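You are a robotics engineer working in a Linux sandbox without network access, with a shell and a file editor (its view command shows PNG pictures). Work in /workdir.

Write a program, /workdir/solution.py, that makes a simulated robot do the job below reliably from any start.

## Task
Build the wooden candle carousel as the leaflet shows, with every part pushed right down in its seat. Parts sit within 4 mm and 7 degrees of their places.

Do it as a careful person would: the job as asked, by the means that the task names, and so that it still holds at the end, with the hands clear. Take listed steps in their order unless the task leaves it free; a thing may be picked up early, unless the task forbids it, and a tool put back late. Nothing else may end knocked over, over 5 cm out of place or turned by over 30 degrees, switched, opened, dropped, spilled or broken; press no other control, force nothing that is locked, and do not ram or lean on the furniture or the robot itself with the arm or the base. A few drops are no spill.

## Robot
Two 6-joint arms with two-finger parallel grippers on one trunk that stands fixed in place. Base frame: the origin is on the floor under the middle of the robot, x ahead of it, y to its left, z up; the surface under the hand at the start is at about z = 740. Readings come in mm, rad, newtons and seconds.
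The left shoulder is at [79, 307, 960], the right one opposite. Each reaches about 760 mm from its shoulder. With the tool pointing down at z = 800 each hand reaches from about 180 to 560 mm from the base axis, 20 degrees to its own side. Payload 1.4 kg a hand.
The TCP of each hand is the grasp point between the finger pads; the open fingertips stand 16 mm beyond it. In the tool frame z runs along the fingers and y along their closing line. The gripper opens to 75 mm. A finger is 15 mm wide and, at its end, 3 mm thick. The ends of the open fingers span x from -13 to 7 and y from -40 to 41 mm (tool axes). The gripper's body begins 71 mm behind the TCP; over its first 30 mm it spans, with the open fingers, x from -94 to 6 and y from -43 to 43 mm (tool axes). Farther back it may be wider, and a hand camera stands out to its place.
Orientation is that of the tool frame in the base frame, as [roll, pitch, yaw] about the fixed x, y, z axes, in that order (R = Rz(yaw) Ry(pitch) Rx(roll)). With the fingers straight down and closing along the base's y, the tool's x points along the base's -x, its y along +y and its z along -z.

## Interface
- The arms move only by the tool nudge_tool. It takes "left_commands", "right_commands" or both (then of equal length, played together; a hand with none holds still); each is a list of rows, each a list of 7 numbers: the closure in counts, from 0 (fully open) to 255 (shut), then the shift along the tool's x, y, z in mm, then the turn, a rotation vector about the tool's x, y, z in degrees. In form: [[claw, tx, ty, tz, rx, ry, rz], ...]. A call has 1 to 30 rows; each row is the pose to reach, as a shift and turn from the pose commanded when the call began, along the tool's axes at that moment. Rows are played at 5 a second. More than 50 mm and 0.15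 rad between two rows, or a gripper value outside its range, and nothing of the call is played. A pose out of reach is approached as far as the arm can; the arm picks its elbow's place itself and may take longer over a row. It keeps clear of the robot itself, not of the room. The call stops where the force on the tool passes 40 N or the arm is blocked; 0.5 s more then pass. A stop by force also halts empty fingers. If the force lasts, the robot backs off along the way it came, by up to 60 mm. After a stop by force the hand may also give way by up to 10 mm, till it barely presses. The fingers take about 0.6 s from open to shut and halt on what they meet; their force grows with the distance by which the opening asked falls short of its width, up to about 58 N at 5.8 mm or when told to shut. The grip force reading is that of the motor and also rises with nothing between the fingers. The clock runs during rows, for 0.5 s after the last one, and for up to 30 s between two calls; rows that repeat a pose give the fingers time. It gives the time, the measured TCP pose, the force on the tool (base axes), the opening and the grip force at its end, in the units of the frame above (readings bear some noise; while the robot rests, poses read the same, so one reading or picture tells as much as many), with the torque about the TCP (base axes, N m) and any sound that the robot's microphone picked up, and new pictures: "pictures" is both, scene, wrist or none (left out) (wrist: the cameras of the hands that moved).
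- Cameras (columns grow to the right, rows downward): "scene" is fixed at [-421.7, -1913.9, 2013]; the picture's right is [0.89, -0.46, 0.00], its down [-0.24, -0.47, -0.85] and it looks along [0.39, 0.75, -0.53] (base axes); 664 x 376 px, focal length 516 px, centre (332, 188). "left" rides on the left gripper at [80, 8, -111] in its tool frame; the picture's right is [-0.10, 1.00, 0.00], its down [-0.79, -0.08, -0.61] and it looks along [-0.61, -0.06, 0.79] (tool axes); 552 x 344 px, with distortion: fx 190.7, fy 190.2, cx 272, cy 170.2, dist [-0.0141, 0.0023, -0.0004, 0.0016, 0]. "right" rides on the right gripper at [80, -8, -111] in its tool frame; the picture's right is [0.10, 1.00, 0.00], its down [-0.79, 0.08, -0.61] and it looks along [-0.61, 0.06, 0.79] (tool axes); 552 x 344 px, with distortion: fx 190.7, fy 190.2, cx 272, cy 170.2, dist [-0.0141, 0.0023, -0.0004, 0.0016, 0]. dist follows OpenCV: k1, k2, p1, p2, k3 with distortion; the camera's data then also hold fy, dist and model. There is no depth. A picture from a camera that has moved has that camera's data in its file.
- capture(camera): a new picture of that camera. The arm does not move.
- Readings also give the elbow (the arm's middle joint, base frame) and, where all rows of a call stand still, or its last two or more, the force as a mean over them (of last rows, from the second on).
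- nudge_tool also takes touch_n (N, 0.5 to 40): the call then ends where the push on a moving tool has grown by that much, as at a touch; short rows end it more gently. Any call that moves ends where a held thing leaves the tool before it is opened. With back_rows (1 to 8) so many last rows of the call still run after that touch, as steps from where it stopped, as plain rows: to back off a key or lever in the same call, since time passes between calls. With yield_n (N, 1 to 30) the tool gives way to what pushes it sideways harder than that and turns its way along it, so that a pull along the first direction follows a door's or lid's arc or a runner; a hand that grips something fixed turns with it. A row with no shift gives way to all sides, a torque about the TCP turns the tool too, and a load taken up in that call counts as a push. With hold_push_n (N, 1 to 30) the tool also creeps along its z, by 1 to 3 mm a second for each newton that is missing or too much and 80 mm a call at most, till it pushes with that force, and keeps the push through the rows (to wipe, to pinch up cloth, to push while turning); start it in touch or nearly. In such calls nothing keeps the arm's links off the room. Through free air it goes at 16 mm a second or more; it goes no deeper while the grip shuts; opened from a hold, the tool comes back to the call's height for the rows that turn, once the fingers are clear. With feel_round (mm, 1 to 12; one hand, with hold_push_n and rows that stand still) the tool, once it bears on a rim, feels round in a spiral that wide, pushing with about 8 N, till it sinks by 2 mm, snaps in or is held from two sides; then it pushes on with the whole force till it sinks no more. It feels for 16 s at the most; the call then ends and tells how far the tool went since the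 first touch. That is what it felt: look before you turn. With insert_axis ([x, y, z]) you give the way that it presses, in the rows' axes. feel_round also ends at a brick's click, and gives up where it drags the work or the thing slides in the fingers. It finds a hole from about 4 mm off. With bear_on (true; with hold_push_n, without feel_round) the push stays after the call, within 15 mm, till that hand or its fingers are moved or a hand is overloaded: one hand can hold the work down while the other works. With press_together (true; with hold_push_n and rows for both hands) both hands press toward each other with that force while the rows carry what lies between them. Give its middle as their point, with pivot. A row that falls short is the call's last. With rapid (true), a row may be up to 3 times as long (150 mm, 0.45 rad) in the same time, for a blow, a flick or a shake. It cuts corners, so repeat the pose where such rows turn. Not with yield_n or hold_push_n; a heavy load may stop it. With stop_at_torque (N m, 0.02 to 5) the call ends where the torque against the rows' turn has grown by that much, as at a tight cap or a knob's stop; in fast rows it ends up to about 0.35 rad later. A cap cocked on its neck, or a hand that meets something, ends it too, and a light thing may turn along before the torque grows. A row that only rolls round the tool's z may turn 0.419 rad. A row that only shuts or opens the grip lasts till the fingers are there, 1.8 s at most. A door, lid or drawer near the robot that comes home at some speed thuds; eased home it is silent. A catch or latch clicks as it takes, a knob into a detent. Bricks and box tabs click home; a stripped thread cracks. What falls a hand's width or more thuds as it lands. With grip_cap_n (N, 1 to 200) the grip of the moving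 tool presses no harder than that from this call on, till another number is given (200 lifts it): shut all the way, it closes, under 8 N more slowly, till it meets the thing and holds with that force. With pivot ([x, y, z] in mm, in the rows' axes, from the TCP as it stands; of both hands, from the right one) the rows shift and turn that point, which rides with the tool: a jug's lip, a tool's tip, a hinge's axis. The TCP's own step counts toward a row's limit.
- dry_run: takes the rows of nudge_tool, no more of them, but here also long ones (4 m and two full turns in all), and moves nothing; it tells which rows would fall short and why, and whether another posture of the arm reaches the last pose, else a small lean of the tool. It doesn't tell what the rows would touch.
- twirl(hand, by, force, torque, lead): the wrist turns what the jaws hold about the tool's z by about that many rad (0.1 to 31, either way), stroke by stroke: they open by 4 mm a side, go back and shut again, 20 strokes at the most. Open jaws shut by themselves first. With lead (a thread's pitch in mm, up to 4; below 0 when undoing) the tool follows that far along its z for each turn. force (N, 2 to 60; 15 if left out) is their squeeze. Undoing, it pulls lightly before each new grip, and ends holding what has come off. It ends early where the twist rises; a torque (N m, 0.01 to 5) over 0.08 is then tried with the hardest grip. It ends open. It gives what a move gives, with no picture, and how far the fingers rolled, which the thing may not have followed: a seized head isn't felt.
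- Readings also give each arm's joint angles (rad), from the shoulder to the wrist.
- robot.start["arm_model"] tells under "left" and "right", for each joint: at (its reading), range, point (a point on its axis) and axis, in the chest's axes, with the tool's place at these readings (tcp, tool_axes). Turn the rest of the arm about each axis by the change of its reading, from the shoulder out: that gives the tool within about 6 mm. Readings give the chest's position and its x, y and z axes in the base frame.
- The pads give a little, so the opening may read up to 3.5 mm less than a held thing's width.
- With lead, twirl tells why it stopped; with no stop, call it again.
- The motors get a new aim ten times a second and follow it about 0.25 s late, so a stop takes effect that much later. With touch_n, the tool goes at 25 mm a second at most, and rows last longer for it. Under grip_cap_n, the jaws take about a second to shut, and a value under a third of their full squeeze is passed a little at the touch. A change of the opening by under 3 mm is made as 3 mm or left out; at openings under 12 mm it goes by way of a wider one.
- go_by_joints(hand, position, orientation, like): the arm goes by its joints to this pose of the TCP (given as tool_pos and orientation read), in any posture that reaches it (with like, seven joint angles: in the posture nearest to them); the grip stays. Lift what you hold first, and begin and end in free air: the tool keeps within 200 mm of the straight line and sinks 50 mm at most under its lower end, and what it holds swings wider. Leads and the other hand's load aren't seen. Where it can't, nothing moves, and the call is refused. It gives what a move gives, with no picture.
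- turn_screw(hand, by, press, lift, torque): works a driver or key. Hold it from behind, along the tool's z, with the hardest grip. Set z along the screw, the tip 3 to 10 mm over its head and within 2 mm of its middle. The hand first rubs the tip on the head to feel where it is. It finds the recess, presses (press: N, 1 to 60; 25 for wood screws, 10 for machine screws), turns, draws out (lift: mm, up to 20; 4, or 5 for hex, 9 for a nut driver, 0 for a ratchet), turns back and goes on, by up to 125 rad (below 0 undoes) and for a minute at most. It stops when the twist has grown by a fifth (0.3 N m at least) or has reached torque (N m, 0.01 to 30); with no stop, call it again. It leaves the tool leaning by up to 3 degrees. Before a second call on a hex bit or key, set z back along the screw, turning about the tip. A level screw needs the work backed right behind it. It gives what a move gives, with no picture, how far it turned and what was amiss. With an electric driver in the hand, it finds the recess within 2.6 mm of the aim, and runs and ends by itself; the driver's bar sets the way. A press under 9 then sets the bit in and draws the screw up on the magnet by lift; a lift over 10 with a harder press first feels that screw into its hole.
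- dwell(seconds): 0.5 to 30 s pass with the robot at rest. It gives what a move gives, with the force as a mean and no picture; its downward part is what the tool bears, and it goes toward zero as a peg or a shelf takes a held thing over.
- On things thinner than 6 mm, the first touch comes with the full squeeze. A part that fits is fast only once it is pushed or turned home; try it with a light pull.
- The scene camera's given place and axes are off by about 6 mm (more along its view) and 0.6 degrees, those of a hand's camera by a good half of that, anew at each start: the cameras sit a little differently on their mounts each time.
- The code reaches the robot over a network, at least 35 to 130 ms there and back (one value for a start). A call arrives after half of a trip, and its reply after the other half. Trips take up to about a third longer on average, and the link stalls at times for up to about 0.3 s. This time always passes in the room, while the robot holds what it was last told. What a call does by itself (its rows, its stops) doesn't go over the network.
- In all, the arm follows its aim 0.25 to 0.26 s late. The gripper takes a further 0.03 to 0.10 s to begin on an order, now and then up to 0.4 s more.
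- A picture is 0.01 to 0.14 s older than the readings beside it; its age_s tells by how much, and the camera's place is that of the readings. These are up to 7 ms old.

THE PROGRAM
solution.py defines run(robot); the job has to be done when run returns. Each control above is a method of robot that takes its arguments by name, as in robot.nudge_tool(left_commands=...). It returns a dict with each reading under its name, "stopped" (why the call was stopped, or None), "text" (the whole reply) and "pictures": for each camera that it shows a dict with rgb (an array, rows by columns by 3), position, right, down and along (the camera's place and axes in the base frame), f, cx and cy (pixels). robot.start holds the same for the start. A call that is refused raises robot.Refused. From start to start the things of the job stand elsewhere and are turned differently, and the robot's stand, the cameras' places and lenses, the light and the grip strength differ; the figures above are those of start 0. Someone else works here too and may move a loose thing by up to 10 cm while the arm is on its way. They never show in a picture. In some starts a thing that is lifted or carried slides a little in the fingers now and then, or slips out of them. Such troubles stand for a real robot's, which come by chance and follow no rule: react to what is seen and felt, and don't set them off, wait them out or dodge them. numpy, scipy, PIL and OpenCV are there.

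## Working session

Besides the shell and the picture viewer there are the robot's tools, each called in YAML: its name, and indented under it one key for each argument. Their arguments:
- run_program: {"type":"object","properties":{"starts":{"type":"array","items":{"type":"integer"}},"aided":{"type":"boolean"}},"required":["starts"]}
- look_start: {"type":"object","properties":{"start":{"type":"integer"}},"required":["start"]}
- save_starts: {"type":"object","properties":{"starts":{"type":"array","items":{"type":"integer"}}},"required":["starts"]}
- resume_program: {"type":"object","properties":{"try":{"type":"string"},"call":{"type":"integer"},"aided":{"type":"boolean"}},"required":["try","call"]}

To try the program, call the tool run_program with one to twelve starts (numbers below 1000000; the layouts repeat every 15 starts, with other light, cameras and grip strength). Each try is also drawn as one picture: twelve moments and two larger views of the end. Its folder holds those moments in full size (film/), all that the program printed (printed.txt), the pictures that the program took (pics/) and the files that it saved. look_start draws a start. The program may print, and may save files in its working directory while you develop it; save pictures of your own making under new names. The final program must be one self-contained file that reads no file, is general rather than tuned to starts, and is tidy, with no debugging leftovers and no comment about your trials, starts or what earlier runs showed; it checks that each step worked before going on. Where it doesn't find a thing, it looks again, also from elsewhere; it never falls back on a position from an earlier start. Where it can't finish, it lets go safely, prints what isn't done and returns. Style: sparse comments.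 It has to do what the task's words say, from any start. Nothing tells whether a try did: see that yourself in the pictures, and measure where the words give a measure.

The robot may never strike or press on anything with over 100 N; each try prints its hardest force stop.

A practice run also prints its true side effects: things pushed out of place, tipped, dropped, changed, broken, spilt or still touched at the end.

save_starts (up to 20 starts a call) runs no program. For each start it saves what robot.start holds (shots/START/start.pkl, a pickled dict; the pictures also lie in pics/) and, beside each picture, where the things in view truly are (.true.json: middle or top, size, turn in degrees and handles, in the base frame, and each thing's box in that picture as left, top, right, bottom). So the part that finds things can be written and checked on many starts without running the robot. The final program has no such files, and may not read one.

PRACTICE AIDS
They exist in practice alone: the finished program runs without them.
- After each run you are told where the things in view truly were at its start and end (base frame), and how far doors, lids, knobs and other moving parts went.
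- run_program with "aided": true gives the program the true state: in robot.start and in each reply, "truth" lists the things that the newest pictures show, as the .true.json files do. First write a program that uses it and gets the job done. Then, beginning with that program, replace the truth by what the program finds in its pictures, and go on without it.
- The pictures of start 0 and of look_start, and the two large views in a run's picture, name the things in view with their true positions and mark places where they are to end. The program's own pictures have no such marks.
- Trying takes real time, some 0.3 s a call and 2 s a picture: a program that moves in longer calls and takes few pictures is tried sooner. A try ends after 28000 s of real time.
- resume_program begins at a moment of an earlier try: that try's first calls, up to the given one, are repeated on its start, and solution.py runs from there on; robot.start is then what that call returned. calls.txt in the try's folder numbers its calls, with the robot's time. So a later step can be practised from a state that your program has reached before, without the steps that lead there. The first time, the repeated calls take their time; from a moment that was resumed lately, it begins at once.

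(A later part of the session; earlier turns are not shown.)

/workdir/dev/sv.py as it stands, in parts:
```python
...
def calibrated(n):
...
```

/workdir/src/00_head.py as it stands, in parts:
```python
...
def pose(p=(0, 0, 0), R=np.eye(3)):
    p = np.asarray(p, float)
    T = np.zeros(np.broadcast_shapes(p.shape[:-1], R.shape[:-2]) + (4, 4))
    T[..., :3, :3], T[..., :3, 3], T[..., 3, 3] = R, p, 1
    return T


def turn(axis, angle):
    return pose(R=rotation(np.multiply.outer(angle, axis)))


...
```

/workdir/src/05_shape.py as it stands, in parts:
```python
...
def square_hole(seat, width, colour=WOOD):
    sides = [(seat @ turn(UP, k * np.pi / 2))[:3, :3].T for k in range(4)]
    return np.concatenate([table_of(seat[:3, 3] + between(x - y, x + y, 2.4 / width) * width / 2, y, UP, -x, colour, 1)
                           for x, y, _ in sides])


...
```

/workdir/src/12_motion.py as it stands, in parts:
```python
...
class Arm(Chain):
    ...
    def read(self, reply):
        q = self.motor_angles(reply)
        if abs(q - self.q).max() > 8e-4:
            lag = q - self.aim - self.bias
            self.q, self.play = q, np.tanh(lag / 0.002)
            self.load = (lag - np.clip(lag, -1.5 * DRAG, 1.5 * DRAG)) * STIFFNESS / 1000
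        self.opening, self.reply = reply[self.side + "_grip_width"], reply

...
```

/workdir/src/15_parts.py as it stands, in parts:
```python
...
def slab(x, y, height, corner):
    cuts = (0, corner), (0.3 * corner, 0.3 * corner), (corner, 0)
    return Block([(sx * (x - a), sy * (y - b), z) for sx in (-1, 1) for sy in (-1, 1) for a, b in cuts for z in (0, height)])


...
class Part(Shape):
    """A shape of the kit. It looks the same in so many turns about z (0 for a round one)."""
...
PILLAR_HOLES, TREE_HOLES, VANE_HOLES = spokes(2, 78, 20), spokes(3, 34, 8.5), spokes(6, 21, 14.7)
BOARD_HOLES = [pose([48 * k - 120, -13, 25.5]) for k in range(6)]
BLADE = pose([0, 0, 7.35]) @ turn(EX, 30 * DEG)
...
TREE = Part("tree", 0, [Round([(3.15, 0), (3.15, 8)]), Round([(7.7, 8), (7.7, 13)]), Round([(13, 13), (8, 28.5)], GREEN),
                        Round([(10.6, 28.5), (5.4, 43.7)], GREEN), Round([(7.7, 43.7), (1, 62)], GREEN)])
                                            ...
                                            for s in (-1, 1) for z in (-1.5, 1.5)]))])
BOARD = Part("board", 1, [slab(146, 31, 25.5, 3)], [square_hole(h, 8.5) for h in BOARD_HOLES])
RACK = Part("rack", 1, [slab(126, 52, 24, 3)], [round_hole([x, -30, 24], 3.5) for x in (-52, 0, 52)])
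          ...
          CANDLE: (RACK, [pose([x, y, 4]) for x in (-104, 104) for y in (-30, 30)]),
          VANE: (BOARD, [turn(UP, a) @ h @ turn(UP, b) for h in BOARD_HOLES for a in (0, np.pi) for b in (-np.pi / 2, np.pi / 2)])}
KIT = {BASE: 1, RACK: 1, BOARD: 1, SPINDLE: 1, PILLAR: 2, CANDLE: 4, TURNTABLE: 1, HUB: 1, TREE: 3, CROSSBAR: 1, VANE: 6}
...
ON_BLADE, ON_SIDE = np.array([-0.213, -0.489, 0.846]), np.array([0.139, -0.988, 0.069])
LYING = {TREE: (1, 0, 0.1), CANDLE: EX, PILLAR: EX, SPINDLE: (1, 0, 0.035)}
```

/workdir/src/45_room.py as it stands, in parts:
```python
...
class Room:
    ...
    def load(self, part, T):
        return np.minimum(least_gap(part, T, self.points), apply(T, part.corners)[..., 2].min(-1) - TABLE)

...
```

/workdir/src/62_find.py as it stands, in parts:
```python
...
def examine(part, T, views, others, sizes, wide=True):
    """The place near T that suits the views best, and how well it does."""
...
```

```bash
cd /workdir; cat dev/lib2.py dev/sv.py dev/t_find.py dev/vis.py dev/fake.py dev/fake2.py
```

```text
exec(open('/workdir/dev/vis.py').read())
sys.path.insert(0,'/workdir/dev'); from truths import truths
NAMES={'carousel base':BASE,'crossbar':CROSSBAR,'green tree':TREE,'red hub':HUB,'white turntable':TURNTABLE,'spindle':SPINDLE,'turned pillar':PILLAR,'vane':VANE}
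def arms_of(robot,err=None):
    A=[Arm(robot,s) for s in SIDES]; A[0].other,A[1].other=A[1],A[0]
    if err:
        for a in A: a.error=pickle.load(open(err,'rb'))[a.side].copy()
    return A
def held_by(w,a): return next((t for t in w.things if t.holder is a),None)
def travel(w,a,q,step=32):
    c=Room(w,a,spacing=5).way(a.q,q,a.opening,held_by(w,a),rng)
    if c is None: print('no way'); return False
    a.move(a.path(c,step)); return True
def viewpoint(w,a,X,az,el,dist,n=20000,sa=.2):
    az=az*DEG+rng.normal(0,sa,n); e=el*DEG+rng.normal(0,.1,n); d=dist*rng.uniform(1,2.2,n); az0=np.median(az)
    ray=np.c_[np.cos(az)*np.cos(e),np.sin(az)*np.cos(e),-np.sin(e)]
    T=turn(UP,az+rng.normal(0,.35,n))@turn(EY,np.pi-rng.uniform(-.5,1.4,n))@turn(EX,rng.normal(0,.3,n))@turn(UP,rng.normal(0,.4,n))
    T[:,:3,3]=X-ray*d[:,None]-(T[:,:3,:3]@a.mount()[:3,3])
    Y=apply(inv(T@a.mount()),X); u,v=Y[:,0]/Y[:,2],Y[:,1]/Y[:,2]
    q,room=a.solve(T); ok=(Y[:,2]>0)&(room>0.12)&(abs(u)<.8)&(v<-.2)&(v>-.6)
    cost=d/dist+3*abs(e-el*DEG)+abs(az-az0)+abs(u)*.3+abs(v+.4); k=np.nonzero(ok)[0]; k=k[np.argsort(cost[k])][:600]; R=Room(w,a,spacing=5)
    for i in range(0,len(k),32):
        g=R.gaps(q[k[i:i+32]],a.opening,held_by(w,a))>20
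        if g.any(): return q[k[i:i+32]][g][0]
PICS=[]
def observe(w,things,V,tag=None):
    places,seen,eq=w.fit(things,V); before=[t.place for t in things]; w.update(*eq)
    for v in V:
        if norm(v.q-v.chain.q)<.002: v.rest=v.chain.error[REST].copy()
        v.update()
    if tag:
        print(tag,' '.join(f'{t.part.name[:4]} {s[:,1].sum()/max(s[:,0].sum(),1):.2f} d{norm(offset(t.place,b)[:3]):.1f},{norm(offset(t.place,b)[3:])*57:.1f}' for t,s,b in zip(things,seen,before)))
        for k,v in enumerate(V): cv2.imwrite(f'o{len(PICS):02d}_{tag}.png',overlay(v,[t.body for t in things],w.bodies(things),size=500)); PICS.append(tag)
def dump(w,name='w.pkl'):
    pickle.dump(dict(P=w.P,clutter=w.clutter,arms=[{k:getattr(a,k) for k in('error','q','aim','play','bias','claw')} for a in w.arms],things=[(t.part.name,t.local,None if t.holder is None else t.holder.side if hasattr(t.holder,'side') else w.things.index(t.holder)) for t in w.things]),open(name,'wb'))
def restore(robot,name,moved_=True):
    D=pickle.load(open(name,'rb')); A=arms_of(robot); w=World(A,D['P']); w.clutter=D['clutter']
    for a,d in zip(A,D['arms']):
        for k,x in d.items():
            if moved_ or k=='error': setattr(a,k,x)
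    parts={p.name:p for p in (BASE,SPINDLE,TURNTABLE,TREE,PILLAR,CANDLE,CROSSBAR,HUB,VANE,BOARD,RACK)}
    for i,(n,l,h) in enumerate(D['things']): w.things.append(Thing(parts[n],l,None,2*ERRORS+6*i))
    for t,(n,l,h) in zip(w.things,D['things']): t.holder=None if h is None else A[SIDES.index(h)] if isinstance(h,str) else w.things[h]
    w.postures=[a.q for a in A]
    return w
def resumed(robot,name,n=7):
    st=pickle.load(open(f'/workdir/shots/{n}/start.pkl','rb'))
    for k in ('arm_model','chest position'): robot.start[k]=st[k]
    w=restore(robot,name)
    for a in w.arms:
        if abs(a.motor_angles(robot.start)-a.q).max()>.003: print('resume mismatch',a.side,a.motor_angles(robot.start)-a.q)
    return w
def sync(a):
    T=a.fk(a.q); r=a.robot.go_by_joints(hand=a.side,position=T[:3,3].tolist(),orientation=Rotation.from_matrix(T[:3,:3]).as_euler('xyz').tolist())
    a.aim=a.q.copy(); a.read(r); a.other.read(r)
def choose(w,a,t,seat,points,tilts,opening,pad=(0,0,0),back=35,lift=0,free_yaw=True,but=(),heads=None,minroom=.12):
    R=Room(w,a,but=[t]); Ro=Room(w,a,but=[x for x in w.things if x is not t]); best=[]
    az=lambda p: np.arctan2(*(p[:2]-a.points[0,:2])[::-1])
    G=np.array([pose(apply(t.place,p))@aimed(h,ti*DEG)@pose(-np.array(pad,float)) for p in points for ti in tilts for h in (az(t.place[:3,3])+np.arange(-60,61,10)*DEG if heads is None else heads)])
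    q,room=a.solve(G); G,q=G[room>minroom],q[room>minroom]
    sc=np.min([R.fingers(G,opening)+8,R.fingers(G@pose([0,0,-back]),opening)+8,R.body(G),Ro.body(G)+4,R.links(q),np.full(len(G),20)],0)-5*abs(q[:,4]-np.pi/2)-2*abs(q[:,5]); k=np.argsort(-sc)[:40]
    for T,s in zip(G[k],sc[k]):
        g=inv(t.place)@T; S=(np.reshape(seat,(-1,1,4,4))@turn(UP,np.arange(0,360,10 if free_yaw is True else free_yaw)*DEG)).reshape(-1,4,4); q,room=a.solve(S@g); room=np.minimum(room,a.solve(shifted(S,UP*lift)@g)[1]); S,q,room=S[room>minroom],q[room>minroom],room[room>minroom]
        if len(S):
            s2=np.min([R.fingers(S@g,opening)+8,R.body(S@g),R.links(q),np.full(len(S),s),np.full(len(S),16)],0)+10*np.minimum(room,.5)-3*abs(q[:,4]-np.pi/2)-abs(q[:,5]); j=s2.argmax(); best.append((s2[j],g,S[j],s))
    best.sort(key=lambda b:-b[0]); assert best,'no grasp'; print('grasp score',round(best[0][0],1),round(best[0][3],1),best[0][1][:3,3],'tilt',round(np.arccos(-(t.place@best[0][1])[2,2])/DEG)); return best[0][1:3]
def settle(a,T,tol=1.2,point=np.zeros(3),n=3):
    for k in range(n):
        a.move(a.line(T,12))
        if norm(apply(a.place,point)-apply(T,point))<tol: break
def pick(w,a,t,g,opening,lift,force=40,back=35,see=()):
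    a.grip(opening); travel(w,a,a.solve(t.place@g@pose([0,0,-back]),2)[0]); w.loosen(t,[1,1,0,0,0,.02*bool(t.part.turns)]); observe(w,[t,*see],[a.view()],'pre')
    a.move(a.line(t.place@g,12)); a.home_in(np.zeros(3),(t.place@g)[:3,3],0,.6); print('at grasp',offset(inv(t.place)@a.place,g)*[1,1,1,57,57,57]); a.grip(0,force,6); print('width',a.opening,a.reply[a.side+'_grasp_force'])
    w.hand_over(t,a); mid=apply(t.local,g[:3,3]); t.local=shifted(t.local,[0,-mid[1],0]); w.loosen(t,[1,.3,1,.03,.03,.03],g[:3,3])
    a.move(a.line(shifted(a.place,UP*lift),10)); observe(w,[t],[a.view()],'held'); print('in hand',offset(inv(t.local),g)*[1,1,1,57,57,57])
def rel(w,t,b,tag='',rim=None,u=None,tip=np.zeros(3)):
    L=inv(b.place if rim is None else pose(apply(rim,tip),np.array([u,np.cross(UP,u),UP]).T))@t.place@pose(tip); a=t.holder; print(tag,L[:3,3],'lean',L[:2,2]/DEG,*(('Fz',round(force(a),1),'w',a.opening) if isinstance(a,Arm) else ())); return L
def press(a,t,places,forces,tip=np.zeros(3),hold=1):
    places=list(places)+[places[-1]]*hold; forces=np.array(list(forces)+[forces[-1]]*hold,float)
    Q=a.solve(np.array(places)@inv(t.local),2)[0]
    a.follow(Q,push=([apply(T,tip) for T in places],forces))
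def ramp_to(A,B,n): return list(moved(A,np.linspace(0,1,n+1)[1:,None]*offset(B,A)))
def tilted_in(w,a,t,b,rim,u,theta,d,r,depth,err=(0,0,0),Fz=3,Fu=.7,Fend=6,log=True,tip=np.zeros(3),look=(),sg=1):
    """rim: world pose of the thing with its tip at the hole's rim"""
    rim=shifted(rim,err); lean=lambda p,th: moved(rim@pose(tip),np.r_[p,sg*np.cross(UP,u)*th])@pose(-tip); say=(lambda s:rel(w,t,b,'   '+s,rim,u,tip)) if log else (lambda s:0)
    H=lean(-d*u+UP*5,theta); a.move(a.line(H@inv(t.local),12)); C=lean(-d*u,theta)
    if look:
        L0=inv(b.place)@rim; observe(w,[t,b],[x.view() for x in look],'tilt'); rim=b.place@L0; C=lean(-d*u,theta)
    t0=a.reply['time']; m=a.home_in(apply(t.local,tip),apply(C,tip),4,.5); say(f'hover {m:.1f} {a.reply["time"]-t0:.0f}s')
    p=apply(t.place,tip); J=a.jacobian(a.q,p)[2,1]; dq=(apply(C,tip)[2]-.7-p[2])/J; e=np.eye(6)[1]; a.send([a.q-a.bias+e*(dq*k+DRAG[1]) for k in (.5,1,1)]); say('touch')
    D=lean(u*0.5-UP,theta); press(a,t,ramp_to(C,D,4),[-UP*Fz+u*Fu*k/4 for k in range(1,5)],tip); say('slid')
    E=lean(-UP*3,0); press(a,t,ramp_to(D,E,6),[-UP*Fz+u*Fu*(1-k/6) for k in range(1,7)],tip); say('upright')
    G=lean(-UP*depth,0); n=int(depth/4)+1; press(a,t,ramp_to(E,G,n)+[G]*2,[-UP*Fz]*n+[-UP*Fend]*2,tip); return rel(w,t,b,'  down',rim,u,tip)
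def force(a): return np.linalg.lstsq(a.jacobian(a.q)[:3].T/(STIFFNESS*DRAG)[:,None],(a.q-a.aim-a.bias)/DRAG,rcond=None)[0][2]
def release(w,a,t,holder,opening,back=40,spread=(.5,.5,1,.02,.02,.02),look=None):
    a.send([a.q-a.bias]*2); a.grip(opening,None,2); w.hand_over(t,holder); w.loosen(t,spread); a.move(a.line(a.place@pose([0,0,-back]),12)); observe(w,[t,holder],[x.view() for x in look or [a]],'seated'); L=rel(w,t,holder,'SEATED'); print('yaw',np.arctan2(L[1,0],L[0,0])/DEG)
def across(a): return unit(a.place[:3,1]*[1,1,0])
def note(w,name): dump(w,name); print('##',name,max(a.reply['time'] for a in w.arms))
def spin(w,a,handle,z,angle,things,opening=30,tilts=(35,45,55,65)):
    R=Room(w,a,but=[handle]); Ro=Room(w,a,but=[x for x in w.things if x is not handle]); c=apply(handle.place,[0,0,z]); best=(-99,)
    for ti in tilts:
        for h in np.arange(-180,180,10)*DEG:
            T=pose(c)@aimed(h+np.linspace(0,angle,7),ti*DEG); q,room=a.solve(T)
            if room.min()>.1:
                s=min(R.fingers(T,opening).min()+6,R.body(T).min(),Ro.body(T).min()+4,15)+10*room.min()
                if s>best[0]: best=(s,h,ti)
    s,h,ti=best; T=pose(c)@aimed(h,ti*DEG); print('spin',round(s,1),ti); y0=[t.place for t in things]
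    a.grip(opening); travel(w,a,a.solve(T@pose([0,0,-35]),2)[0]); a.move(a.line(T,12)); a.home_in(np.zeros(3),c,0,.6); a.grip(0,15,6)
    a.move(list(a.solve(pose(c)@aimed(h+np.linspace(0,angle,int(abs(angle)/.08)+2),ti*DEG),2)[0])); a.grip(opening,None,2); a.move(a.line(a.place@pose([0,0,-40]),12))
    for t in things: t.local=t.local@turn(UP,angle); w.loosen(t,[0,0,0,.005,.005,.1])
    observe(w,things,[a.view()],'spun'); print('spun',angle/DEG,[round(offset(t.place,b)[5]/DEG,1) for t,b in zip(things,y0)])
_read=Arm.read
def read_(self,reply):
    _read(self,reply); odd=[l for l in reply.get('text','').split('\n') if not l.startswith(('left','right','time','chest')) and l.strip()]
    if odd and self.side=='right' and getattr(self,'said',None)!=odd and self.other:
        self.said=odd; print('REPLY',reply['time'],odd,{k:v for k,v in reply.items() if k not in ('text','pictures','truth') and not k.startswith(('left','right','time','chest'))})
        print('arm gaps',cKDTree(arm_cloud(self)).query(arm_cloud(self.other))[0].min())
        if STRICT: raise SystemExit
Arm.read=read_; STRICT=True
_move=Arm.move
def move_(self,Q,**k):
    _move(self,Q,**k)
    if abs(self.q-Q[-1]).max()>.05: print('SHORT',self.side,(self.q-Q[-1])*1e3); raise SystemExit
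Arm.move=move_
def park(w,a): travel(w,a,a.solve(pose([300,500*a.sign,1030])@aimed(.7*a.sign,.3))[0])
def score(w,t,V):
    s=w.fit([t],V)[1]; return s[...,1].sum()/max(s[...,0].sum(),1)
def refind(w,t,V,sig=(40,40,0,0,0,.3),floor=.25):
    if score(w,t,V)>floor: return
    best=max((seek(t.part,moved(t.place,rng.normal(size=6)*sig*(k>0)*.7),V,np.array(sig)*.6,w.bodies([t]),its=(8,8,4,4,2.5,1.5,.8)) for k in range(6)),key=lambda x:x[1])
    print('refound',t.part.name,offset(best[0],t.place)*[1,1,1,57,57,57],round(best[1],2)); w.put(t,best[0] if t.holder is None else inv(t.holder.place)@best[0],np.array(sig)*.1+[0,0,.3,.002,.002,0],t.holder)
def show(p,t):
    if not p.arm: return 'none'
    ti=lambda T:f'{np.arccos(-T[2,2])/DEG:.0f}'
    return f'{p.arm.side} c{p.cost:.1f} w{p.width:.0f} at {p.grasp[:3,3].round()} tilt {ti(t.place@p.grasp)}->{ti(p.goal@p.grasp)} to {p.goal[:3,3].round()}'
def rooms_for(w,t): return [Room(w,a,but=[t],alone=True) for a in w.arms]
def clear_other(w,a):
    o=a.other
    if norm(o.place[:3,3]-[300,500*o.sign,1030])>30: park(w,o)
def take(w,p,t,force=30,rise=30):
    a,g=p.arm,p.grasp; clear_other(w,a); a.grip(opening_for(p.width)); assert travel(w,a,a.solve(t.place@g@BACK,2)[0]); w.loosen(t,[1,1,.2,.003,.003,.02]); V=[a.view()]; refind(w,t,V); observe(w,[t],V,'pre')
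    a.move(a.line(t.place@g@pose([0,0,-6]),12)); a.home_in(np.zeros(3),(t.place@g@pose([0,0,-6]))[:3,3],0,.6); a.move(a.line(t.place@g,3)); a.home_in(np.zeros(3),(t.place@g)[:3,3],0,.6)
    print(' at grasp',offset(inv(t.place)@a.place,g)*[1,1,1,57,57,57]); a.grip(0,force,6); print(' width',a.opening,'of',round(p.width,1))
    w.hand_over(t,a); mid=apply(t.local,g[:3,3]); t.local=shifted(t.local,[0,-mid[1],0]); w.loosen(t,[1,.3,1,.04,.04,.04],g[:3,3])
    a.move(a.line(shifted(a.place,UP*rise),10)); observe(w,[t],[a.view()],'held'); print(' in hand',offset(inv(t.local),g)*[1,1,1,57,57,57])
def setdown(w,p,t):
    a=p.arm; T=p.goal@inv(t.local); assert travel(w,a,a.solve(shifted(T,UP*25),2)[0]); a.move(a.line(shifted(T,UP*5),8)); a.move(a.line(shifted(T,UP*.5),2)); print(' down',offset(t.place,p.goal)*[1,1,1,57,57,57])
    a.grip(opening_for(p.width),None,3); w.hand_over(t,None); flat=p.lying; w.put(t,flat,[3,3,.3,.02,.02,.1]); a.move(a.line(a.place@BACK,10)); V=[a.view()]; refind(w,t,V,(10,10,.3,.02,.02,.2)); observe(w,[t],V,'laid'); print(' lies',offset(t.place,flat)*[1,1,1,57,57,57])
def ready(w,t,goals,cost=None,rise=30,lift=30,worst=8):
    cost=np.zeros(len(goals)) if cost is None else cost
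    for _ in range(3):
        R=rooms_for(w,t); p=carry_plan(R,t.part,t.place,goals,cost,True,rise,lift); print('direct',show(p,t))
        if p.cost<worst: return p
        f=fetch_plan(R,t.part,t.place,goals,cost,rise,lift); print('fetch',show(f,t)); assert f.arm
        take(w,f,t,20); setdown(w,f,t)
def lower(a,t,tip,z,n=3):
    p=apply(t.place,tip); dq=(z-p[2])/a.jacobian(a.q,p)[2,1]; e=np.eye(6)[1]; a.send([a.q-a.bias+e*(dq*k+np.sign(dq)*DRAG[1]) for k in [*np.linspace(0,1,n+1)[1:],1]])
def drag(w,a,t,point,shift,F=4):
    c=apply(t.place,point); h=np.arctan2(*(c-a.points[0])[1::-1]); corner=np.array([5.5,0,16]); T=pose(c)@aimed(h,44*DEG)@pose(-corner)
    a.grip(0,20,4); assert travel(w,a,a.solve(shifted(T,UP*25),2)[0]); w.loosen(t,[1,1,0,0,0,.01]); V=[a.view()]; refind(w,t,V); observe(w,[t],V,'predrag'); c=apply(t.place,point); T=pose(c)@aimed(h,44*DEG)@pose(-corner)
    a.move(a.line(shifted(T,UP*5),8)); a.home_in(corner,c,4,.8); n=int(norm(shift)/8)+1; Ts=[shifted(T,UP*2),T,T]+[shifted(T,np.array(shift)*k/n) for k in range(1,n+1)]; Ts+=Ts[-1:]; Q=a.solve(np.array(Ts),2)[0]
    a.follow(Q,push=([apply(x,corner) for x in Ts],[0*UP,0*UP,-UP*F]+[-UP*F+unit(shift)*F*.4]*(n+1))); print(' tip',apply(a.place,corner)-c,force(a)); got=(apply(a.place,corner)-c)*[1,1,0]
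    a.send([a.q-a.bias]); a.move(a.line(shifted(a.place,UP*30),10)); b=t.place; w.put(t,shifted(b,got),[8,8,.3,.002,.002,.15]); V=[a.view()]; refind(w,t,V,(25,25,0,0,0,.3)); observe(w,[t],V,'dragged'); print(' moved',offset(t.place,b)*[1,1,1,57,57,57])
def bar_in(w,p,t,base,sp,pillars):
    a=p.arm; seat=inv(base.place)@p.goal; near=np.array([78*np.sign(p.grasp[0,3]),0,0.]); O=np.zeros(3); ws=[t,sp,*pillars]
    assert travel(w,a,a.solve(shifted(p.goal,UP*68)@inv(t.local),2)[0])
    for x in ws[1:]: w.loosen(x,[0,0,0,.006,.006,0])
    observe(w,ws,[a.view()],'hover'); top=lambda: apply(sp.place,[0,0,189]); peg=lambda s: min((apply(x.place,[0,0,151]) for x in pillars),key=lambda P:norm(P-apply(t.place,s*near)))
    def level(c,pitch=0):
        d=unit((peg(1)-peg(-1))*[1,1,0])*np.sign(near[0]); return pose(c,np.array([d,np.cross(UP,d),UP]).T)@turn(EY,pitch*np.sign(near[0]))
    for _ in range(3):
        a.move(a.line(level(top()+UP*5)@inv(t.local),8)); observe(w,ws,[a.view()],'over'); m=a.home_in(apply(t.local,O),top(),4,.4); print(' over spindle',round(m,1),apply(t.place,O)-top(),w.doubt(t,sp)[:3])
        lower(a,t,O,top()[2]-7,4); print(' on spindle',apply(t.place,O)-top(),force(a))
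        if (apply(t.place,O)-top())[2]<-4.5: break
    for _ in range(3):
        a.move(a.line(level((peg(1)+peg(-1))/2+UP*8,.04)@inv(t.local),5)); w.loosen(t,[.3,.05,.3,0,.01,0],p.grasp[:3,3]); w.loosen(sp,[0,0,0,.01,.01,0]); observe(w,ws,[a.view()],'pegs'); m=a.home_in(apply(t.local,near),peg(1),4,.4)
        say=lambda s: print(' ',s,apply(t.place,near)-peg(1),apply(t.place,-near)-peg(-1),round(force(a),1))
        say('over pegs'); lower(a,t,near,peg(1)[2]-4.5,4); say('near peg')
        if (apply(t.place,near)-peg(1))[2]<-2.5: break
    C=t.place; D=level((peg(1)+peg(-1))/2-UP*5); press(a,t,ramp_to(C,D,5),[-UP*1]*5); say('level')
    E=shifted(D,-UP*11.6); press(a,t,ramp_to(D,E,4)+[E]*2,[-UP*3]*4+[-UP*7]*2); say('down'); a.send([a.q-a.bias]*2); say('eased')
    release(w,a,t,base,opening_for(p.width),35)
def hub_in(w,p,t,sp,bar):
    a=p.arm; O=np.zeros(3); top=lambda: apply(sp.place,[0,0,189]); at=lambda z: pose(top()+UP*z,p.goal[:3,:3])
    assert travel(w,a,a.solve(at(18)@inv(t.local),2)[0]); w.loosen(sp,[0,0,0,.004,.004,0]); observe(w,[t,sp,bar],[a.view()],'hover')
    for k in range(5):
        a.move(a.line(at(5)@inv(t.local),8)); observe(w,[t,sp,bar],[a.view()],'over'); d=unit(a.place[:3,2]*[1,1,0])*[0,1.8,-1.8,3.6,-3.6][k]
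        m=a.home_in(apply(t.local,O),top()+d,4,.4); print(' over spindle',round(m,1),apply(t.place,O)-top(),w.doubt(t,sp)[:3])
        lower(a,t,O,top()[2]-7,4); print(' on spindle',apply(t.place,O)-top(),force(a))
        if (apply(t.place,O)-top())[2]<-4.5: break
    say=lambda s: print(' ',s,apply(t.place,O)-top(),round(force(a),1),t.place[:2,2]/DEG)
    C=t.place; D=at(-14); press(a,t,ramp_to(C,D,3)+[D],[-UP*2]*4); say('14')
    E=at(-24); press(a,t,ramp_to(D,E,3)+[E]*2,[-UP*2]*3+[-UP*5]*2); say('down'); a.send([a.q-a.bias]*2); say('eased'); observe(w,[t,sp,bar],[a.view()],'in')
    release(w,a,t,sp,opening_for(p.width),35)
VIEWS=[]
def keep(w,things,V,tag):
    observe(w,things,V,tag if LOUD else None)
    for v in V: VIEWS.append((tag,v.chain.side,dict(rgb=v.rgb,f=v.lens[0],fy=v.lens[1],cx=v.lens[2],cy=v.lens[3],dist=v.dist),v.q,v.play,v.opening,v.chain.error.copy(),[(t.part.name,t.place) for t in things]))
    pickle.dump(VIEWS,open('views.pkl','wb'))
def look_hub(w,a,t,hub,tag,both=False):
    w.loosen(hub,[.8,.8,0,.008,.008,.1]); V=[a.view()]; refind(w,hub,V,(2,2,.3,.01,.01,.25),.4); keep(w,[t,hub],V,tag)
    if both:
        L=inv(hub.place)@t.place; keep(w,[t,hub],V+[a.other.view()],tag+'2'); print('   2nd view',(inv(t.place)@hub.place@L)[:3,3].round(2))
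def vane_try(w,a,t,hub,hole,phi,th,d,mode,both=False,err=(0,0)):
    s=np.array([np.sign(th) or 1,np.sign(phi) or 1,0]); c=-3.75*s-14*UP; R=pose(R=rotation(np.array([phi,-th,0])))
    def at(x,z,k=1,H=None):
        H=hub.place@hole if H is None else H; return H@pose((x-4)*s+z*UP)@pose(R=rotation(k*np.array([phi,-th,0])))@pose(-c)
    say=lambda m,H: print('    ',m,((apply(inv(H)@t.place,c))*(s+UP)+[4,4,0]).round(1),(rotvec((inv(H)@t.place)[:3,:3])/DEG).round(),round(force(a),1))
    a.move(a.line(at(d,5)@inv(t.local),8)); look_hub(w,a,t,hub,'v',both); T=at(d,4)
    if norm(offset(T,t.place)[3:])>.025: a.move(a.line(T@inv(t.local),5))
    H=hub.place@hole; m=a.home_in(apply(t.local,c),apply(at(d,-1),c)+H[:3,:2]@(s[:2]*err),4,.3); 
    lower(a,t,c,apply(H,UP*-4)[2],4); say(f'in ({m:.1f})',H); z=apply(inv(H)@t.place,c)[2]
    if z>-.7: a.move(a.line(shifted(a.place,UP*6),6)); return False
    C=t.place; x=(apply(inv(H)@C,c)*s+4)[:2].mean()
    if mode=='lift':
        a.move(a.line(at(x-3,z*.55,1,H)@inv(t.local),2)); say('slid',H); lower(a,t,c,apply(H,UP*-5)[2],3); say('again',H); C=t.place; x=x-3
    if mode=='drag': x=x-4
    n=int(np.hypot(phi,th)/.06)+1; Ts=ramp_to(C,at(min(x,.25),-4,0,H),n); press(a,t,Ts,[-UP*1.5]*n,c); say('upright',H)
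    z=apply(inv(H)@t.place,c)[2]
    if z>-3: press(a,t,[Ts[-1]]*2,[-UP*3]*2,c); say('pushed',H); z=apply(inv(H)@t.place,c)[2]
    return z<-3
LOUD=True
exec(open('/workdir/dev/lib2.py').read())
class R_: pass
def survey_of(n):
    st,L,TR,AS=pickle.load(open(f'/workdir/runs/{"031" if n<8 else "032"}_start{n}/survey.pkl','rb')); rb=R_(); rb.start=st
    A=arms_of(rb); C={a.side:a for a in A}
    for a,d in zip(A,AS): a.__dict__.update(d)
    V=[View(p,C[s],q,pl,o) for s,p,q,pl,o in L]
    T={}
    for t in truths(n)+[t for t in TR]: T[(t['name'],tuple(np.round(np.array(t['centre'])/3)))]=t
    return A,V,sorted(T.values(),key=lambda t:t['name'])
def calibrated(n):
    A,V,T=survey_of(n); f=f'/workdir/v/cal{n}.pkl'
    if not os.path.exists(f):
        t=time.time(); P,ag=calibrate(A,V); pickle.dump((P,[a.error for a in A],[v.rest for v in V],ag),open(f,'wb')); print(n,'%.0fs'%(time.time()-t),'agreed',ag.min(0).round(),np.median(ag,0).round())
    P,E,R,ag=pickle.load(open(f,'rb'))
    for a,e in zip(A,E): a.error=e.copy()
    for v,r in zip(V,R): v.rest=r; v.update()
    return A,V,T,P
exec(open('/workdir/dev/sv.py').read())
NAMES['red candle']=CANDLE
def gauge(known,T):
    a=np.array([apply(pl,p.middle)[:2] for p,pl in known if p in(BASE,HUB,TURNTABLE,CROSSBAR)]); b=np.array([next(t['centre'][:2] for t in T if NAMES.get(t['name']) is p) for p,pl in known if p in(BASE,HUB,TURNTABLE,CROSSBAR)])
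    za,zb=(a-a.mean(0))@[1,1j],(b-b.mean(0))@[1,1j]; return pose([*b.mean(0),0])@turn(UP,np.angle((zb*za.conj()).sum()))@pose([*-a.mean(0),0])
def report(known,scores,T):
    G=gauge(known,T); out=f'g{np.arctan2(G[1,0],G[0,0])/DEG:.1f}'; last=None
    for (part,pl),s in zip(known,scores):
        if part is not last: out+=f' {part.name[:3]}'+' MISSING'*(KIT[part]-sum(p is part for p,_ in known)); last=part
        pl=G@pl; m=apply(pl,part.middle); tt=[t for t in T if NAMES.get(t['name']) is part]; out+=f' {100*s:.0f}'
        if tt and part is not CANDLE:
            t=min(tt,key=lambda t:norm(m-t['centre'])); e=m-t['centre']
            dy=wrap((np.arctan2(pl[1,0],pl[0,0])-t['yaw']*DEG)*part.turns)/DEG if part in(VANE,BASE,CROSSBAR) else 0; dt=np.arccos(pl[2,2])/DEG-t['tilt']
            if norm(e)>6 or abs(dy)>8 or abs(dt)>8: out+=f'[BAD {m.round()} e{e.round()} y{dy:.0f} t{dt:.0f}]'
    return out+''.join(' NO '+p.name for p in KIT if all(q is not p for q,_ in known))
if __name__=='__main__':
  for n in map(int,sys.argv[1:]):
    A,V,T,P=calibrated(n); t0=time.time(); R=Relief(V,(180,-860),(860,860)); T=truths(n)+T
    known=[]; S=[]; centre=np.array([500,0,0]); reach=np.array([290,800])
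    for part,cnt in KIT.items():
        if part is VANE: centre=next(T[:3,3] for p,T in known if p is BOARD); reach=np.array([400,800])
        F=find(R,part,cnt,known,centre,reach); known+=[(part,pl) for pl,s in F]; S+=[s for pl,s in F]
        if part is RACK: centre=F[0][0][:3,3]
        if part is TREE: centre=known[0][1][:3,3]
    print(n,report(known,S,T),'%.0fs'%(time.time()-t0),flush=True); pickle.dump([(p.name,T) for p,T in known],open(f'v/found{n}.pkl','wb'))
exec(open('/workdir/dev/ld.py').read())
from scipy.spatial import cKDTree
def overlay(v,bodies,others=(),s=4,pad=14,size=400):
    O=[Outline(v,sh,T,list(others)+[b for b in bodies if b[1] is not T],1.5) for sh,T in bodies]; uv=np.concatenate([o.uv for o in O]); kind=np.concatenate([o.kind for o in O])
    if len(uv)<3: return np.zeros((10,10,3),np.uint8)
    a=np.maximum(uv.min(0)-pad,0).astype(int); b=(uv.max(0)+pad).astype(int); crop=v.rgb[a[1]:b[1],a[0]:b[0],::-1]; s=size/max(crop.shape[:2])
    im=cv2.resize(crop,None,fx=s,fy=s,interpolation=cv2.INTER_CUBIC)
    for p,k in zip(((uv-a+.5)*s-.5),kind): cv2.circle(im,tuple(np.round(p).astype(int)),1,[(255,0,0),(0,255,0),(255,0,255)][k],-1)
    return im[::-1,::-1].copy()
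rng=np.random.default_rng(0)
def seek(shape,T,views,sig,others=(),n=400,its=(4,4,2.5,2.5,1.5,1.5,.8,.8)):
    sig=np.array(sig,float); Cv=np.diag(sig**2)
    for blur in its:
        O=[o for o in (Outline(v,shape,T,list(others),5) for v in views) if len(o.P)]
        d=rng.multivariate_normal(np.zeros(6),Cv,n); d[0]=0
        s=likeness(O,T,moved(T,d),blur); k=np.argsort(-s)[:n//16]; T=moved(T,d[k[:6]].mean(0)); Cv=np.cov(d[k].T)*.8+Cv*.1
    return T,s.max()
# kinematic stand-in, to catch python errors in dev scripts
import sys,pickle,numpy as np,os
from scipy.spatial.transform import Rotation as Ro
exec(open('/workdir/dev/ld.py').read())
class Fake:
    class Refused(Exception): pass
    def __init__(s,n):
        s.start=pickle.load(open(f'/workdir/shots/{n%15}/start.pkl','rb')); s.C={k:Chain(s.start,k) for k in SIDES}
        s.T={k:s.C[k].fk(s.C[k].motor_angles(s.start)) for k in SIDES}; s.t=0; s.w={k:75. for k in SIDES}
        sys.path.insert(0,'/workdir/dev'); from truths import truths; s.start['truth']=truths(n)
    def out(s):
        r=dict(s.start); r['time']=s.t; r['stopped']=None
        for k in SIDES:
            r[k+'_tool_pos']=s.T[k][:3,3]; r[k+'_orientation']=Ro.from_matrix(s.T[k][:3,:3]).as_euler('xyz'); r[k+'_joint angles']=np.insert(s.C[k].ik(s.T[k])[0],2,0); r[k+'_grip_width']=s.w[k]; r[k+'_mean force']=[0,0,0]
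        return r
    def nudge_tool(s,left_commands=None,right_commands=None,**k):
        for side,rows in (('left',left_commands),('right',right_commands)):
            if rows is None: continue
            a=np.array(rows); assert len(a)<=30 and a.shape[1]==7
            d=np.diff(np.r_[np.zeros((1,6)),a[:,1:]],axis=0); assert norm(d[:,:3]).max()<50 and norm(d[:,3:]).max()*DEG<0.15,d
            s.T[side]=s.T[side]@pose(a[-1,1:4],rotation(a[-1,4:]*DEG)); s.w[side]=75*(1-a[-1,0]/255); n=len(a)
        s.t+=0.2*n+0.6; return s.out()
    def capture(s,camera): s.t+=1; return dict(pictures=s.start['pictures'])
    def dry_run(s,**k): return {}
    def dwell(s,seconds): s.t+=seconds; return s.out()
    def go_by_joints(s,hand,position,orientation,**k): s.T[hand]=pose(position,Ro.from_euler('xyz',orientation).as_matrix()); return s.out()
import runpy
os.makedirs('/tmp/fake',exist_ok=True); os.chdir('/tmp/fake')
F=Fake(int(sys.argv[1])); runpy.run_path('/workdir/solution.py')['run'](F); print('ok, time',F.t)
# kinematic dry run of a resumed dev script: fake2.py w.pkl
import sys; name=sys.argv[1]; sys.argv[1]='7'; src=open('/workdir/dev/fake.py').read()
exec(src.replace("F=Fake(int(sys.argv[1]));","""F=Fake(7); D=pickle.load(open(name,'rb'))
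for k,d in zip(SIDES,D['arms']): F.T[k]=F.C[k].fk(d['aim'])
F.start=F.out()
"""+"pass;"))
```

View /workdir/start0/pics/000_scene.png

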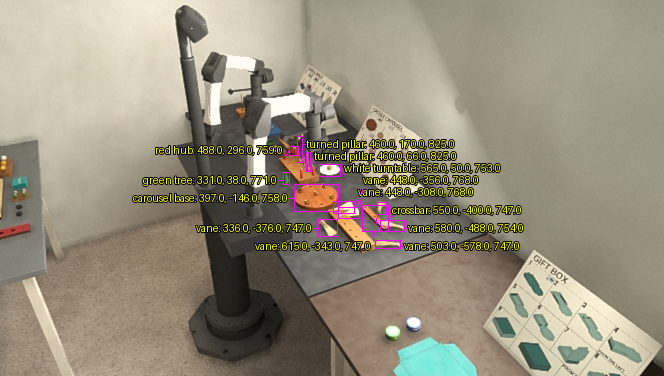

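```bash
cd /workdir; cat dev/topv.py dev/sh.py dev/ld.py dev/truths.py; python3 dev/truths.py 0; ls v | head -50
```

```text
exec(open('/workdir/dev/sv.py').read())
def fused(V,z,cell=2):
    G=np.stack(np.meshgrid(np.arange(880,180,-cell),np.arange(900,-900,-cell),TABLE+z,indexing='ij'),-1)[:,:,0]; S=0;W=0;C=0
    for v in V:
        uv=v.project(G); d=G-v.eye; r=norm(d); w=(v.inside(uv,4)*sample(v.clear_of_hand,uv)*(d[...,2]/r)**2*(300/r)**4)[...,None]**1.5
        S=S+w*sample(v.rgb,uv); C=C+w*sample(v.colours,uv); W=W+w
    return (S/(W+1e-6)).astype(np.uint8),(C/(W+1e-6)/255)
if __name__=='__main__':
    ims=[]
    for n in map(int,sys.argv[1:]):
        A,V,T,P=calibrated(n); rgb,c=fused(V,8); col=np.clip(c[...,:4]@np.array([[60,140,200],[0,0,255],[0,255,0],[190,110,50]]),0,255).astype(np.uint8)
        ims.append(np.hstack([rgb[...,::-1],col]))
    cv2.imwrite('/workdir/v/a.png',np.vstack(ims))
import sys,cv2,numpy as np,glob
# sh.py height cols files: sheet of pictures of any size -> v/a.png
H,cols=int(sys.argv[1]),int(sys.argv[2]); ims=[]
for f in sys.argv[3:]:
    im=cv2.imread(f)
    if '/pics/' in f and 'scene' not in f: im=im[::-1,::-1]
    s=H/im.shape[0] if im.shape[1]<1.8*im.shape[0] else 1.8*H/im.shape[1]; im=cv2.resize(im,None,fx=s,fy=s,interpolation=cv2.INTER_CUBIC if s>1 else cv2.INTER_AREA); im=np.pad(im,((0,H+3-im.shape[0]),(0,3),(0,0)))
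    cv2.putText(im,f.split('/')[-1][:-4],(3,14),0,.5,(0,0,255),1); ims.append(im)
R=[np.hstack(ims[i:i+cols]) for i in range(0,len(ims),cols)]; W=max(r.shape[1] for r in R)
cv2.imwrite('/workdir/v/a.png',np.vstack([np.pad(r,((0,0),(0,W-r.shape[1]),(0,0))) for r in R]))
import sys,pickle,glob,time,os
for f in sorted(glob.glob('/workdir/src/*.py')): exec(compile(open(f).read(),f,'exec'))
np.set_printoptions(suppress=True,linewidth=200,precision=1)
def oldviews(run,C=None):
    st,L=pickle.load(open(f'/workdir/runs/{run}/log.pkl','rb'))
    C=C or {s:Chain(st,s) for s in SIDES}; W=[]
    for side,p,R,r,*tag in L:
        for cam,pic in r['pictures'].items():
            if cam=='scene': continue
            c=C[cam]; q=c.motor_angles(r); play=np.tanh((q-c.ik(pose(p,R))[0])/0.002) if cam==side else 0*q
            v=View(pic,c,q,play,r[cam+'_grip_width']); v.tag=tag[0] if tag else ''; v.truth=r.get('truth'); W.append(v)
    return st,C,W
def showerr(C):
    for s,c in C.items():
        e=c.error; print(s,'zero',e[ZERO]*1e3,'sag',e[SAG]*1e3,'play',e[PLAY]*1e3,'load',e[LOAD]*1e3,'\n   stand',e[STAND]*[1,1,1,1e3,1e3,1e3],'link',e[LINK]*1e3,'mount',e[MOUNT]*[1,1,1,1e3,1e3,1e3],'lens',e[LENS]*[1e3,1,1])
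import pickle,json,glob,sys
def truths(s):
    T={}
    for f in glob.glob(f'/workdir/shots/{s%15}/pics/*.true.json'):
        d=json.load(open(f))
        if isinstance(d,dict): d=[x for v in d.values() if isinstance(v,list) for x in v if isinstance(x,dict)]
        for t in d: T[(t['name'],tuple(t['centre']))]=t
    return sorted(T.values(),key=lambda t:t['name'])
if __name__=='__main__':
    for s in sys.argv[1:]:
        print(s)
        for t in truths(int(s)): print('  ',t['name'],t['centre'],t['size'],t['yaw'],t['tilt'],t['foot_top_z'])
0
   carousel base [397.0, -146.0, 758.0] [196.0, 196.0, 36.0] 84.0 0 [740.0, 776.0]
   crossbar [550.0, -400.0, 747.0] [184.0, 24.0, 14.0] -90.0 0 [740.0, 754.0]
   green tree [637.0, 231.0, 771.0] [26.0, 26.0, 62.0] -64.0 0 [740.0, 803.0]
   green tree [592.0, 187.0, 771.0] [26.0, 26.0, 62.0] -2.0 0 [740.0, 803.0]
   green tree [331.0, 38.0, 771.0] [26.0, 26.0, 62.0] 51.0 0 [740.0, 803.0]
   red hub [488.0, 296.0, 759.0] [58.0, 58.0, 39.0] 165.0 0 [740.0, 779.0]
   spindle [458.0, 118.0, 839.0] [18.0, 18.0, 189.0] -90.0 1 [744.0, 933.0]
   turned pillar [460.0, 170.0, 825.0] [18.0, 18.0, 151.0] -90.0 0 [750.0, 901.0]
   turned pillar [460.0, 66.0, 825.0] [18.0, 18.0, 151.0] -90.0 0 [750.0, 901.0]
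   vane [448.0, -308.0, 768.0] [94.0, 36.0, 33.0] 0.0 0 [752.0, 785.0]
   vane [448.0, -356.0, 768.0] [94.0, 36.0, 33.0] 0.0 0 [752.0, 785.0]
   vane [336.0, -376.0, 747.0] [94.0, 36.0, 33.0] -82.0 32 [714.0, 780.0]
   vane [503.0, -578.0, 747.0] [94.0, 36.0, 33.0] 131.0 32 [714.0, 780.0]
   vane [615.0, -343.0, 747.0] [94.0, 36.0, 33.0] 49.0 32 [714.0, 780.0]
   vane [580.0, -488.0, 754.0] [94.0, 36.0, 33.0] 126.0 30 [728.0, 779.0]
   white turntable [565.0, 50.0, 753.0] [100.0, 100.0, 27.0] -87.0 0 [740.0, 767.0]
a.png
b.png
bound.pkl
cal0.pkl
cal1.pkl
cal10.pkl
cal11.pkl
cal12.pkl
cal13.pkl
cal14.pkl
cal2.pkl
cal3.pkl
cal4.pkl
cal5.pkl
cal6.pkl
cal7.pkl
cal8.pkl
cal9.pkl
fit1.pkl
fit2.pkl
found0.pkl
found1.pkl
found10.pkl
found11.pkl
found12.pkl
found13.pkl
found14.pkl
found2.pkl
found3.pkl
found4.pkl
found5.pkl
found6.pkl
found7.pkl
found8.pkl
found9.pkl
w7.pkl
```

```bash
cd /workdir; export OMP_NUM_THREADS=1 OPENBLAS_NUM_THREADS=1
cat > dev/t_board.py <<'E'
exec(open('/workdir/dev/sv.py').read())
for n in (0,3,8,9,12):
    A,V,T,P=calibrated(n); F=pickle.load(open(f'v/found{n}.pkl','rb')); parts={p.name:p for p in KIT}; K=[(parts[a],b) for a,b in F]
    T0=next(b for a,b in K if a is BOARD); O=[k for k in K if k[0] is not BOARD]; out=[]
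    for h in (23.5,24.5,25.5,26.5):
      for x,y in ((146,31),):
        B=Part("board", 1, [slab(x, y, h, 3)], [square_hole(pose([48 * k - 120, -13, h]), 8.5) for k in range(6)])
        pl,s=examine(B,T0,V,O,np.array([2,2,.3,.002,.002,.01]),False); out.append(f'{h}:{s:.2f} z{pl[2,3]-740:.1f}')
    print(n,out)
E
python3 dev/t_board.py
```

```text
0 ['23.5:0.54 z0.0', '24.5:0.55 z-0.2', '25.5:0.55 z-0.5', '26.5:0.54 z-0.7']
3 ['23.5:0.70 z-0.1', '24.5:0.72 z-0.5', '25.5:0.72 z-0.8', '26.5:0.72 z-1.2']
8 ['23.5:0.73 z-0.7', '24.5:0.74 z-1.1', '25.5:0.72 z-1.5', '26.5:0.71 z-1.7']
9 ['23.5:0.67 z-0.3', '24.5:0.68 z-0.7', '25.5:0.68 z-1.0', '26.5:0.66 z-1.3']
12 ['23.5:0.61 z0.0', '24.5:0.61 z-0.3', '25.5:0.60 z-0.7', '26.5:0.59 z-1.1']
```

```bash
cd /workdir; export OMP_NUM_THREADS=1 OPENBLAS_NUM_THREADS=1
python3 - <<'E'
import re
p='src/15_parts.py'; s=open(p).read()
s=s.replace('BOARD_HOLES = [pose([48 * k - 120, -13, 25.5]) for k in range(6)]','BOARD_HOLES = [pose([48 * k - 120, -13, 24]) for k in range(6)]')
s=s.replace('slab(146, 31, 25.5, 3)','slab(146, 31, 24, 3)')
s=s.replace('[turn(UP, a) @ h @ turn(UP, b) for h in BOARD_HOLES for a in (0, np.pi) for b in (-np.pi / 2, np.pi / 2)])}','[turn(UP, a) @ h @ pose(UP * 1.7) @ turn(UP, b * DEG)\n                         for h in BOARD_HOLES for a in (0, np.pi) for b in (-90, 90)])}')
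s=s.replace('LYING = {TREE: (1, 0, 0.1),','LYING = {TREE: (1, 0, -0.14),')
open(p,'w').write(s)
E
python3 dev/topv.py 3 13; python3 dev/truths.py 11 | grep tree
```

```text
   green tree [320.0, 492.0, 750.0] [26.0, 26.0, 62.0] 138.0 99 [729.0, 772.0]
   green tree [637.0, 253.0, 771.0] [26.0, 26.0, 62.0] 128.0 0 [740.0, 803.0]
   green tree [413.0, 629.0, 771.0] [26.0, 26.0, 62.0] -137.0 0 [740.0, 803.0]
```

View /workdir/v/a.png

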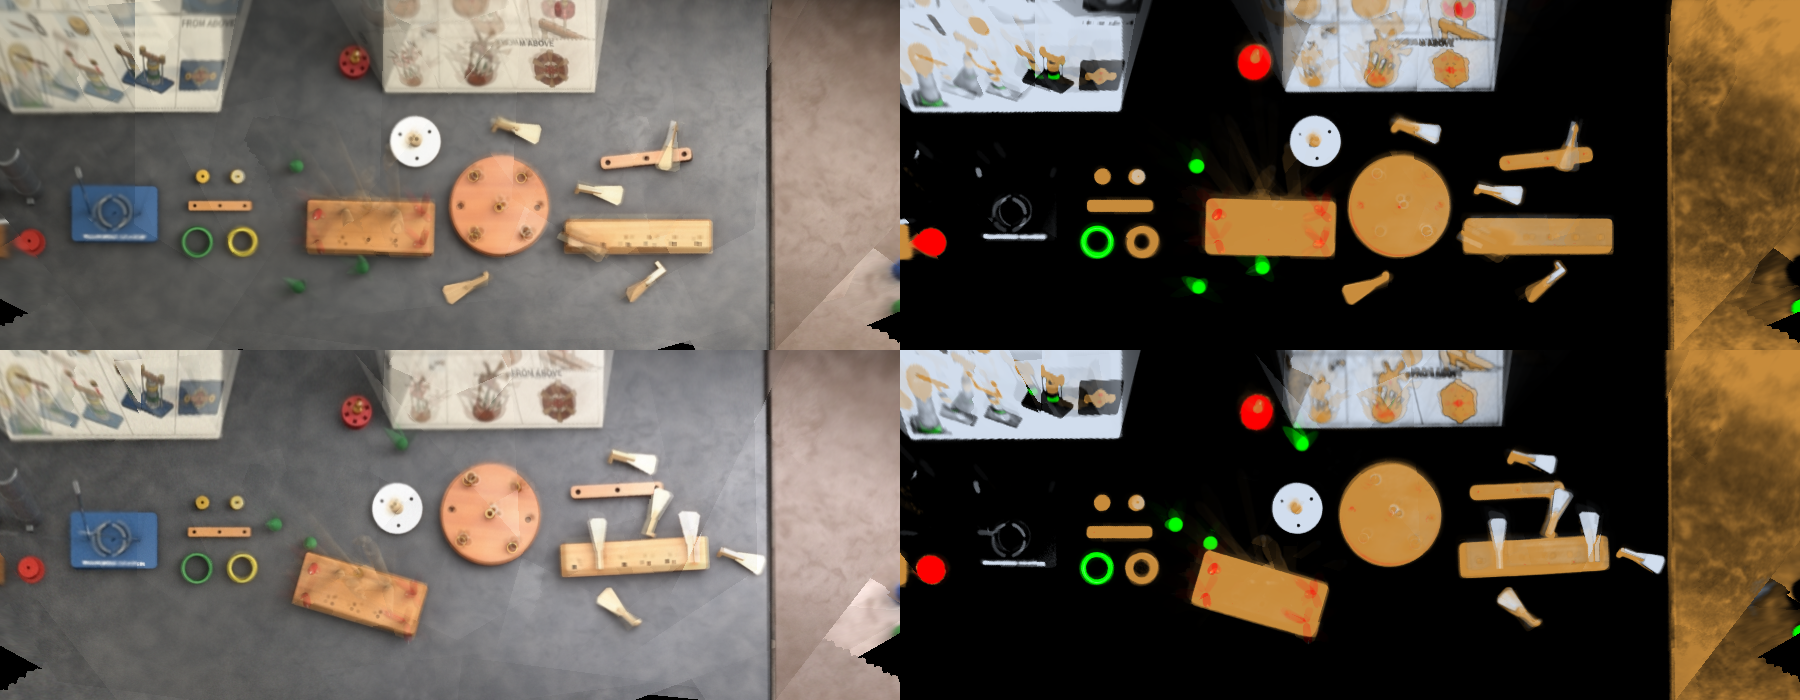

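```bash
cd /workdir; export OMP_NUM_THREADS=1 OPENBLAS_NUM_THREADS=1
cat > /tmp/a.py <<'E'
exec(open('/workdir/dev/sv.py').read())
ims=[]
for n in (11,13):
    A,V,T,P=calibrated(n)
    ims.append(np.hstack([V[k].rgb[::-1,::-1,::-1] for k in (2,10,11)]))
cv2.imwrite('v/a.png',np.vstack(ims))
E
python3 /tmp/a.py
```

```text
(no output)
```

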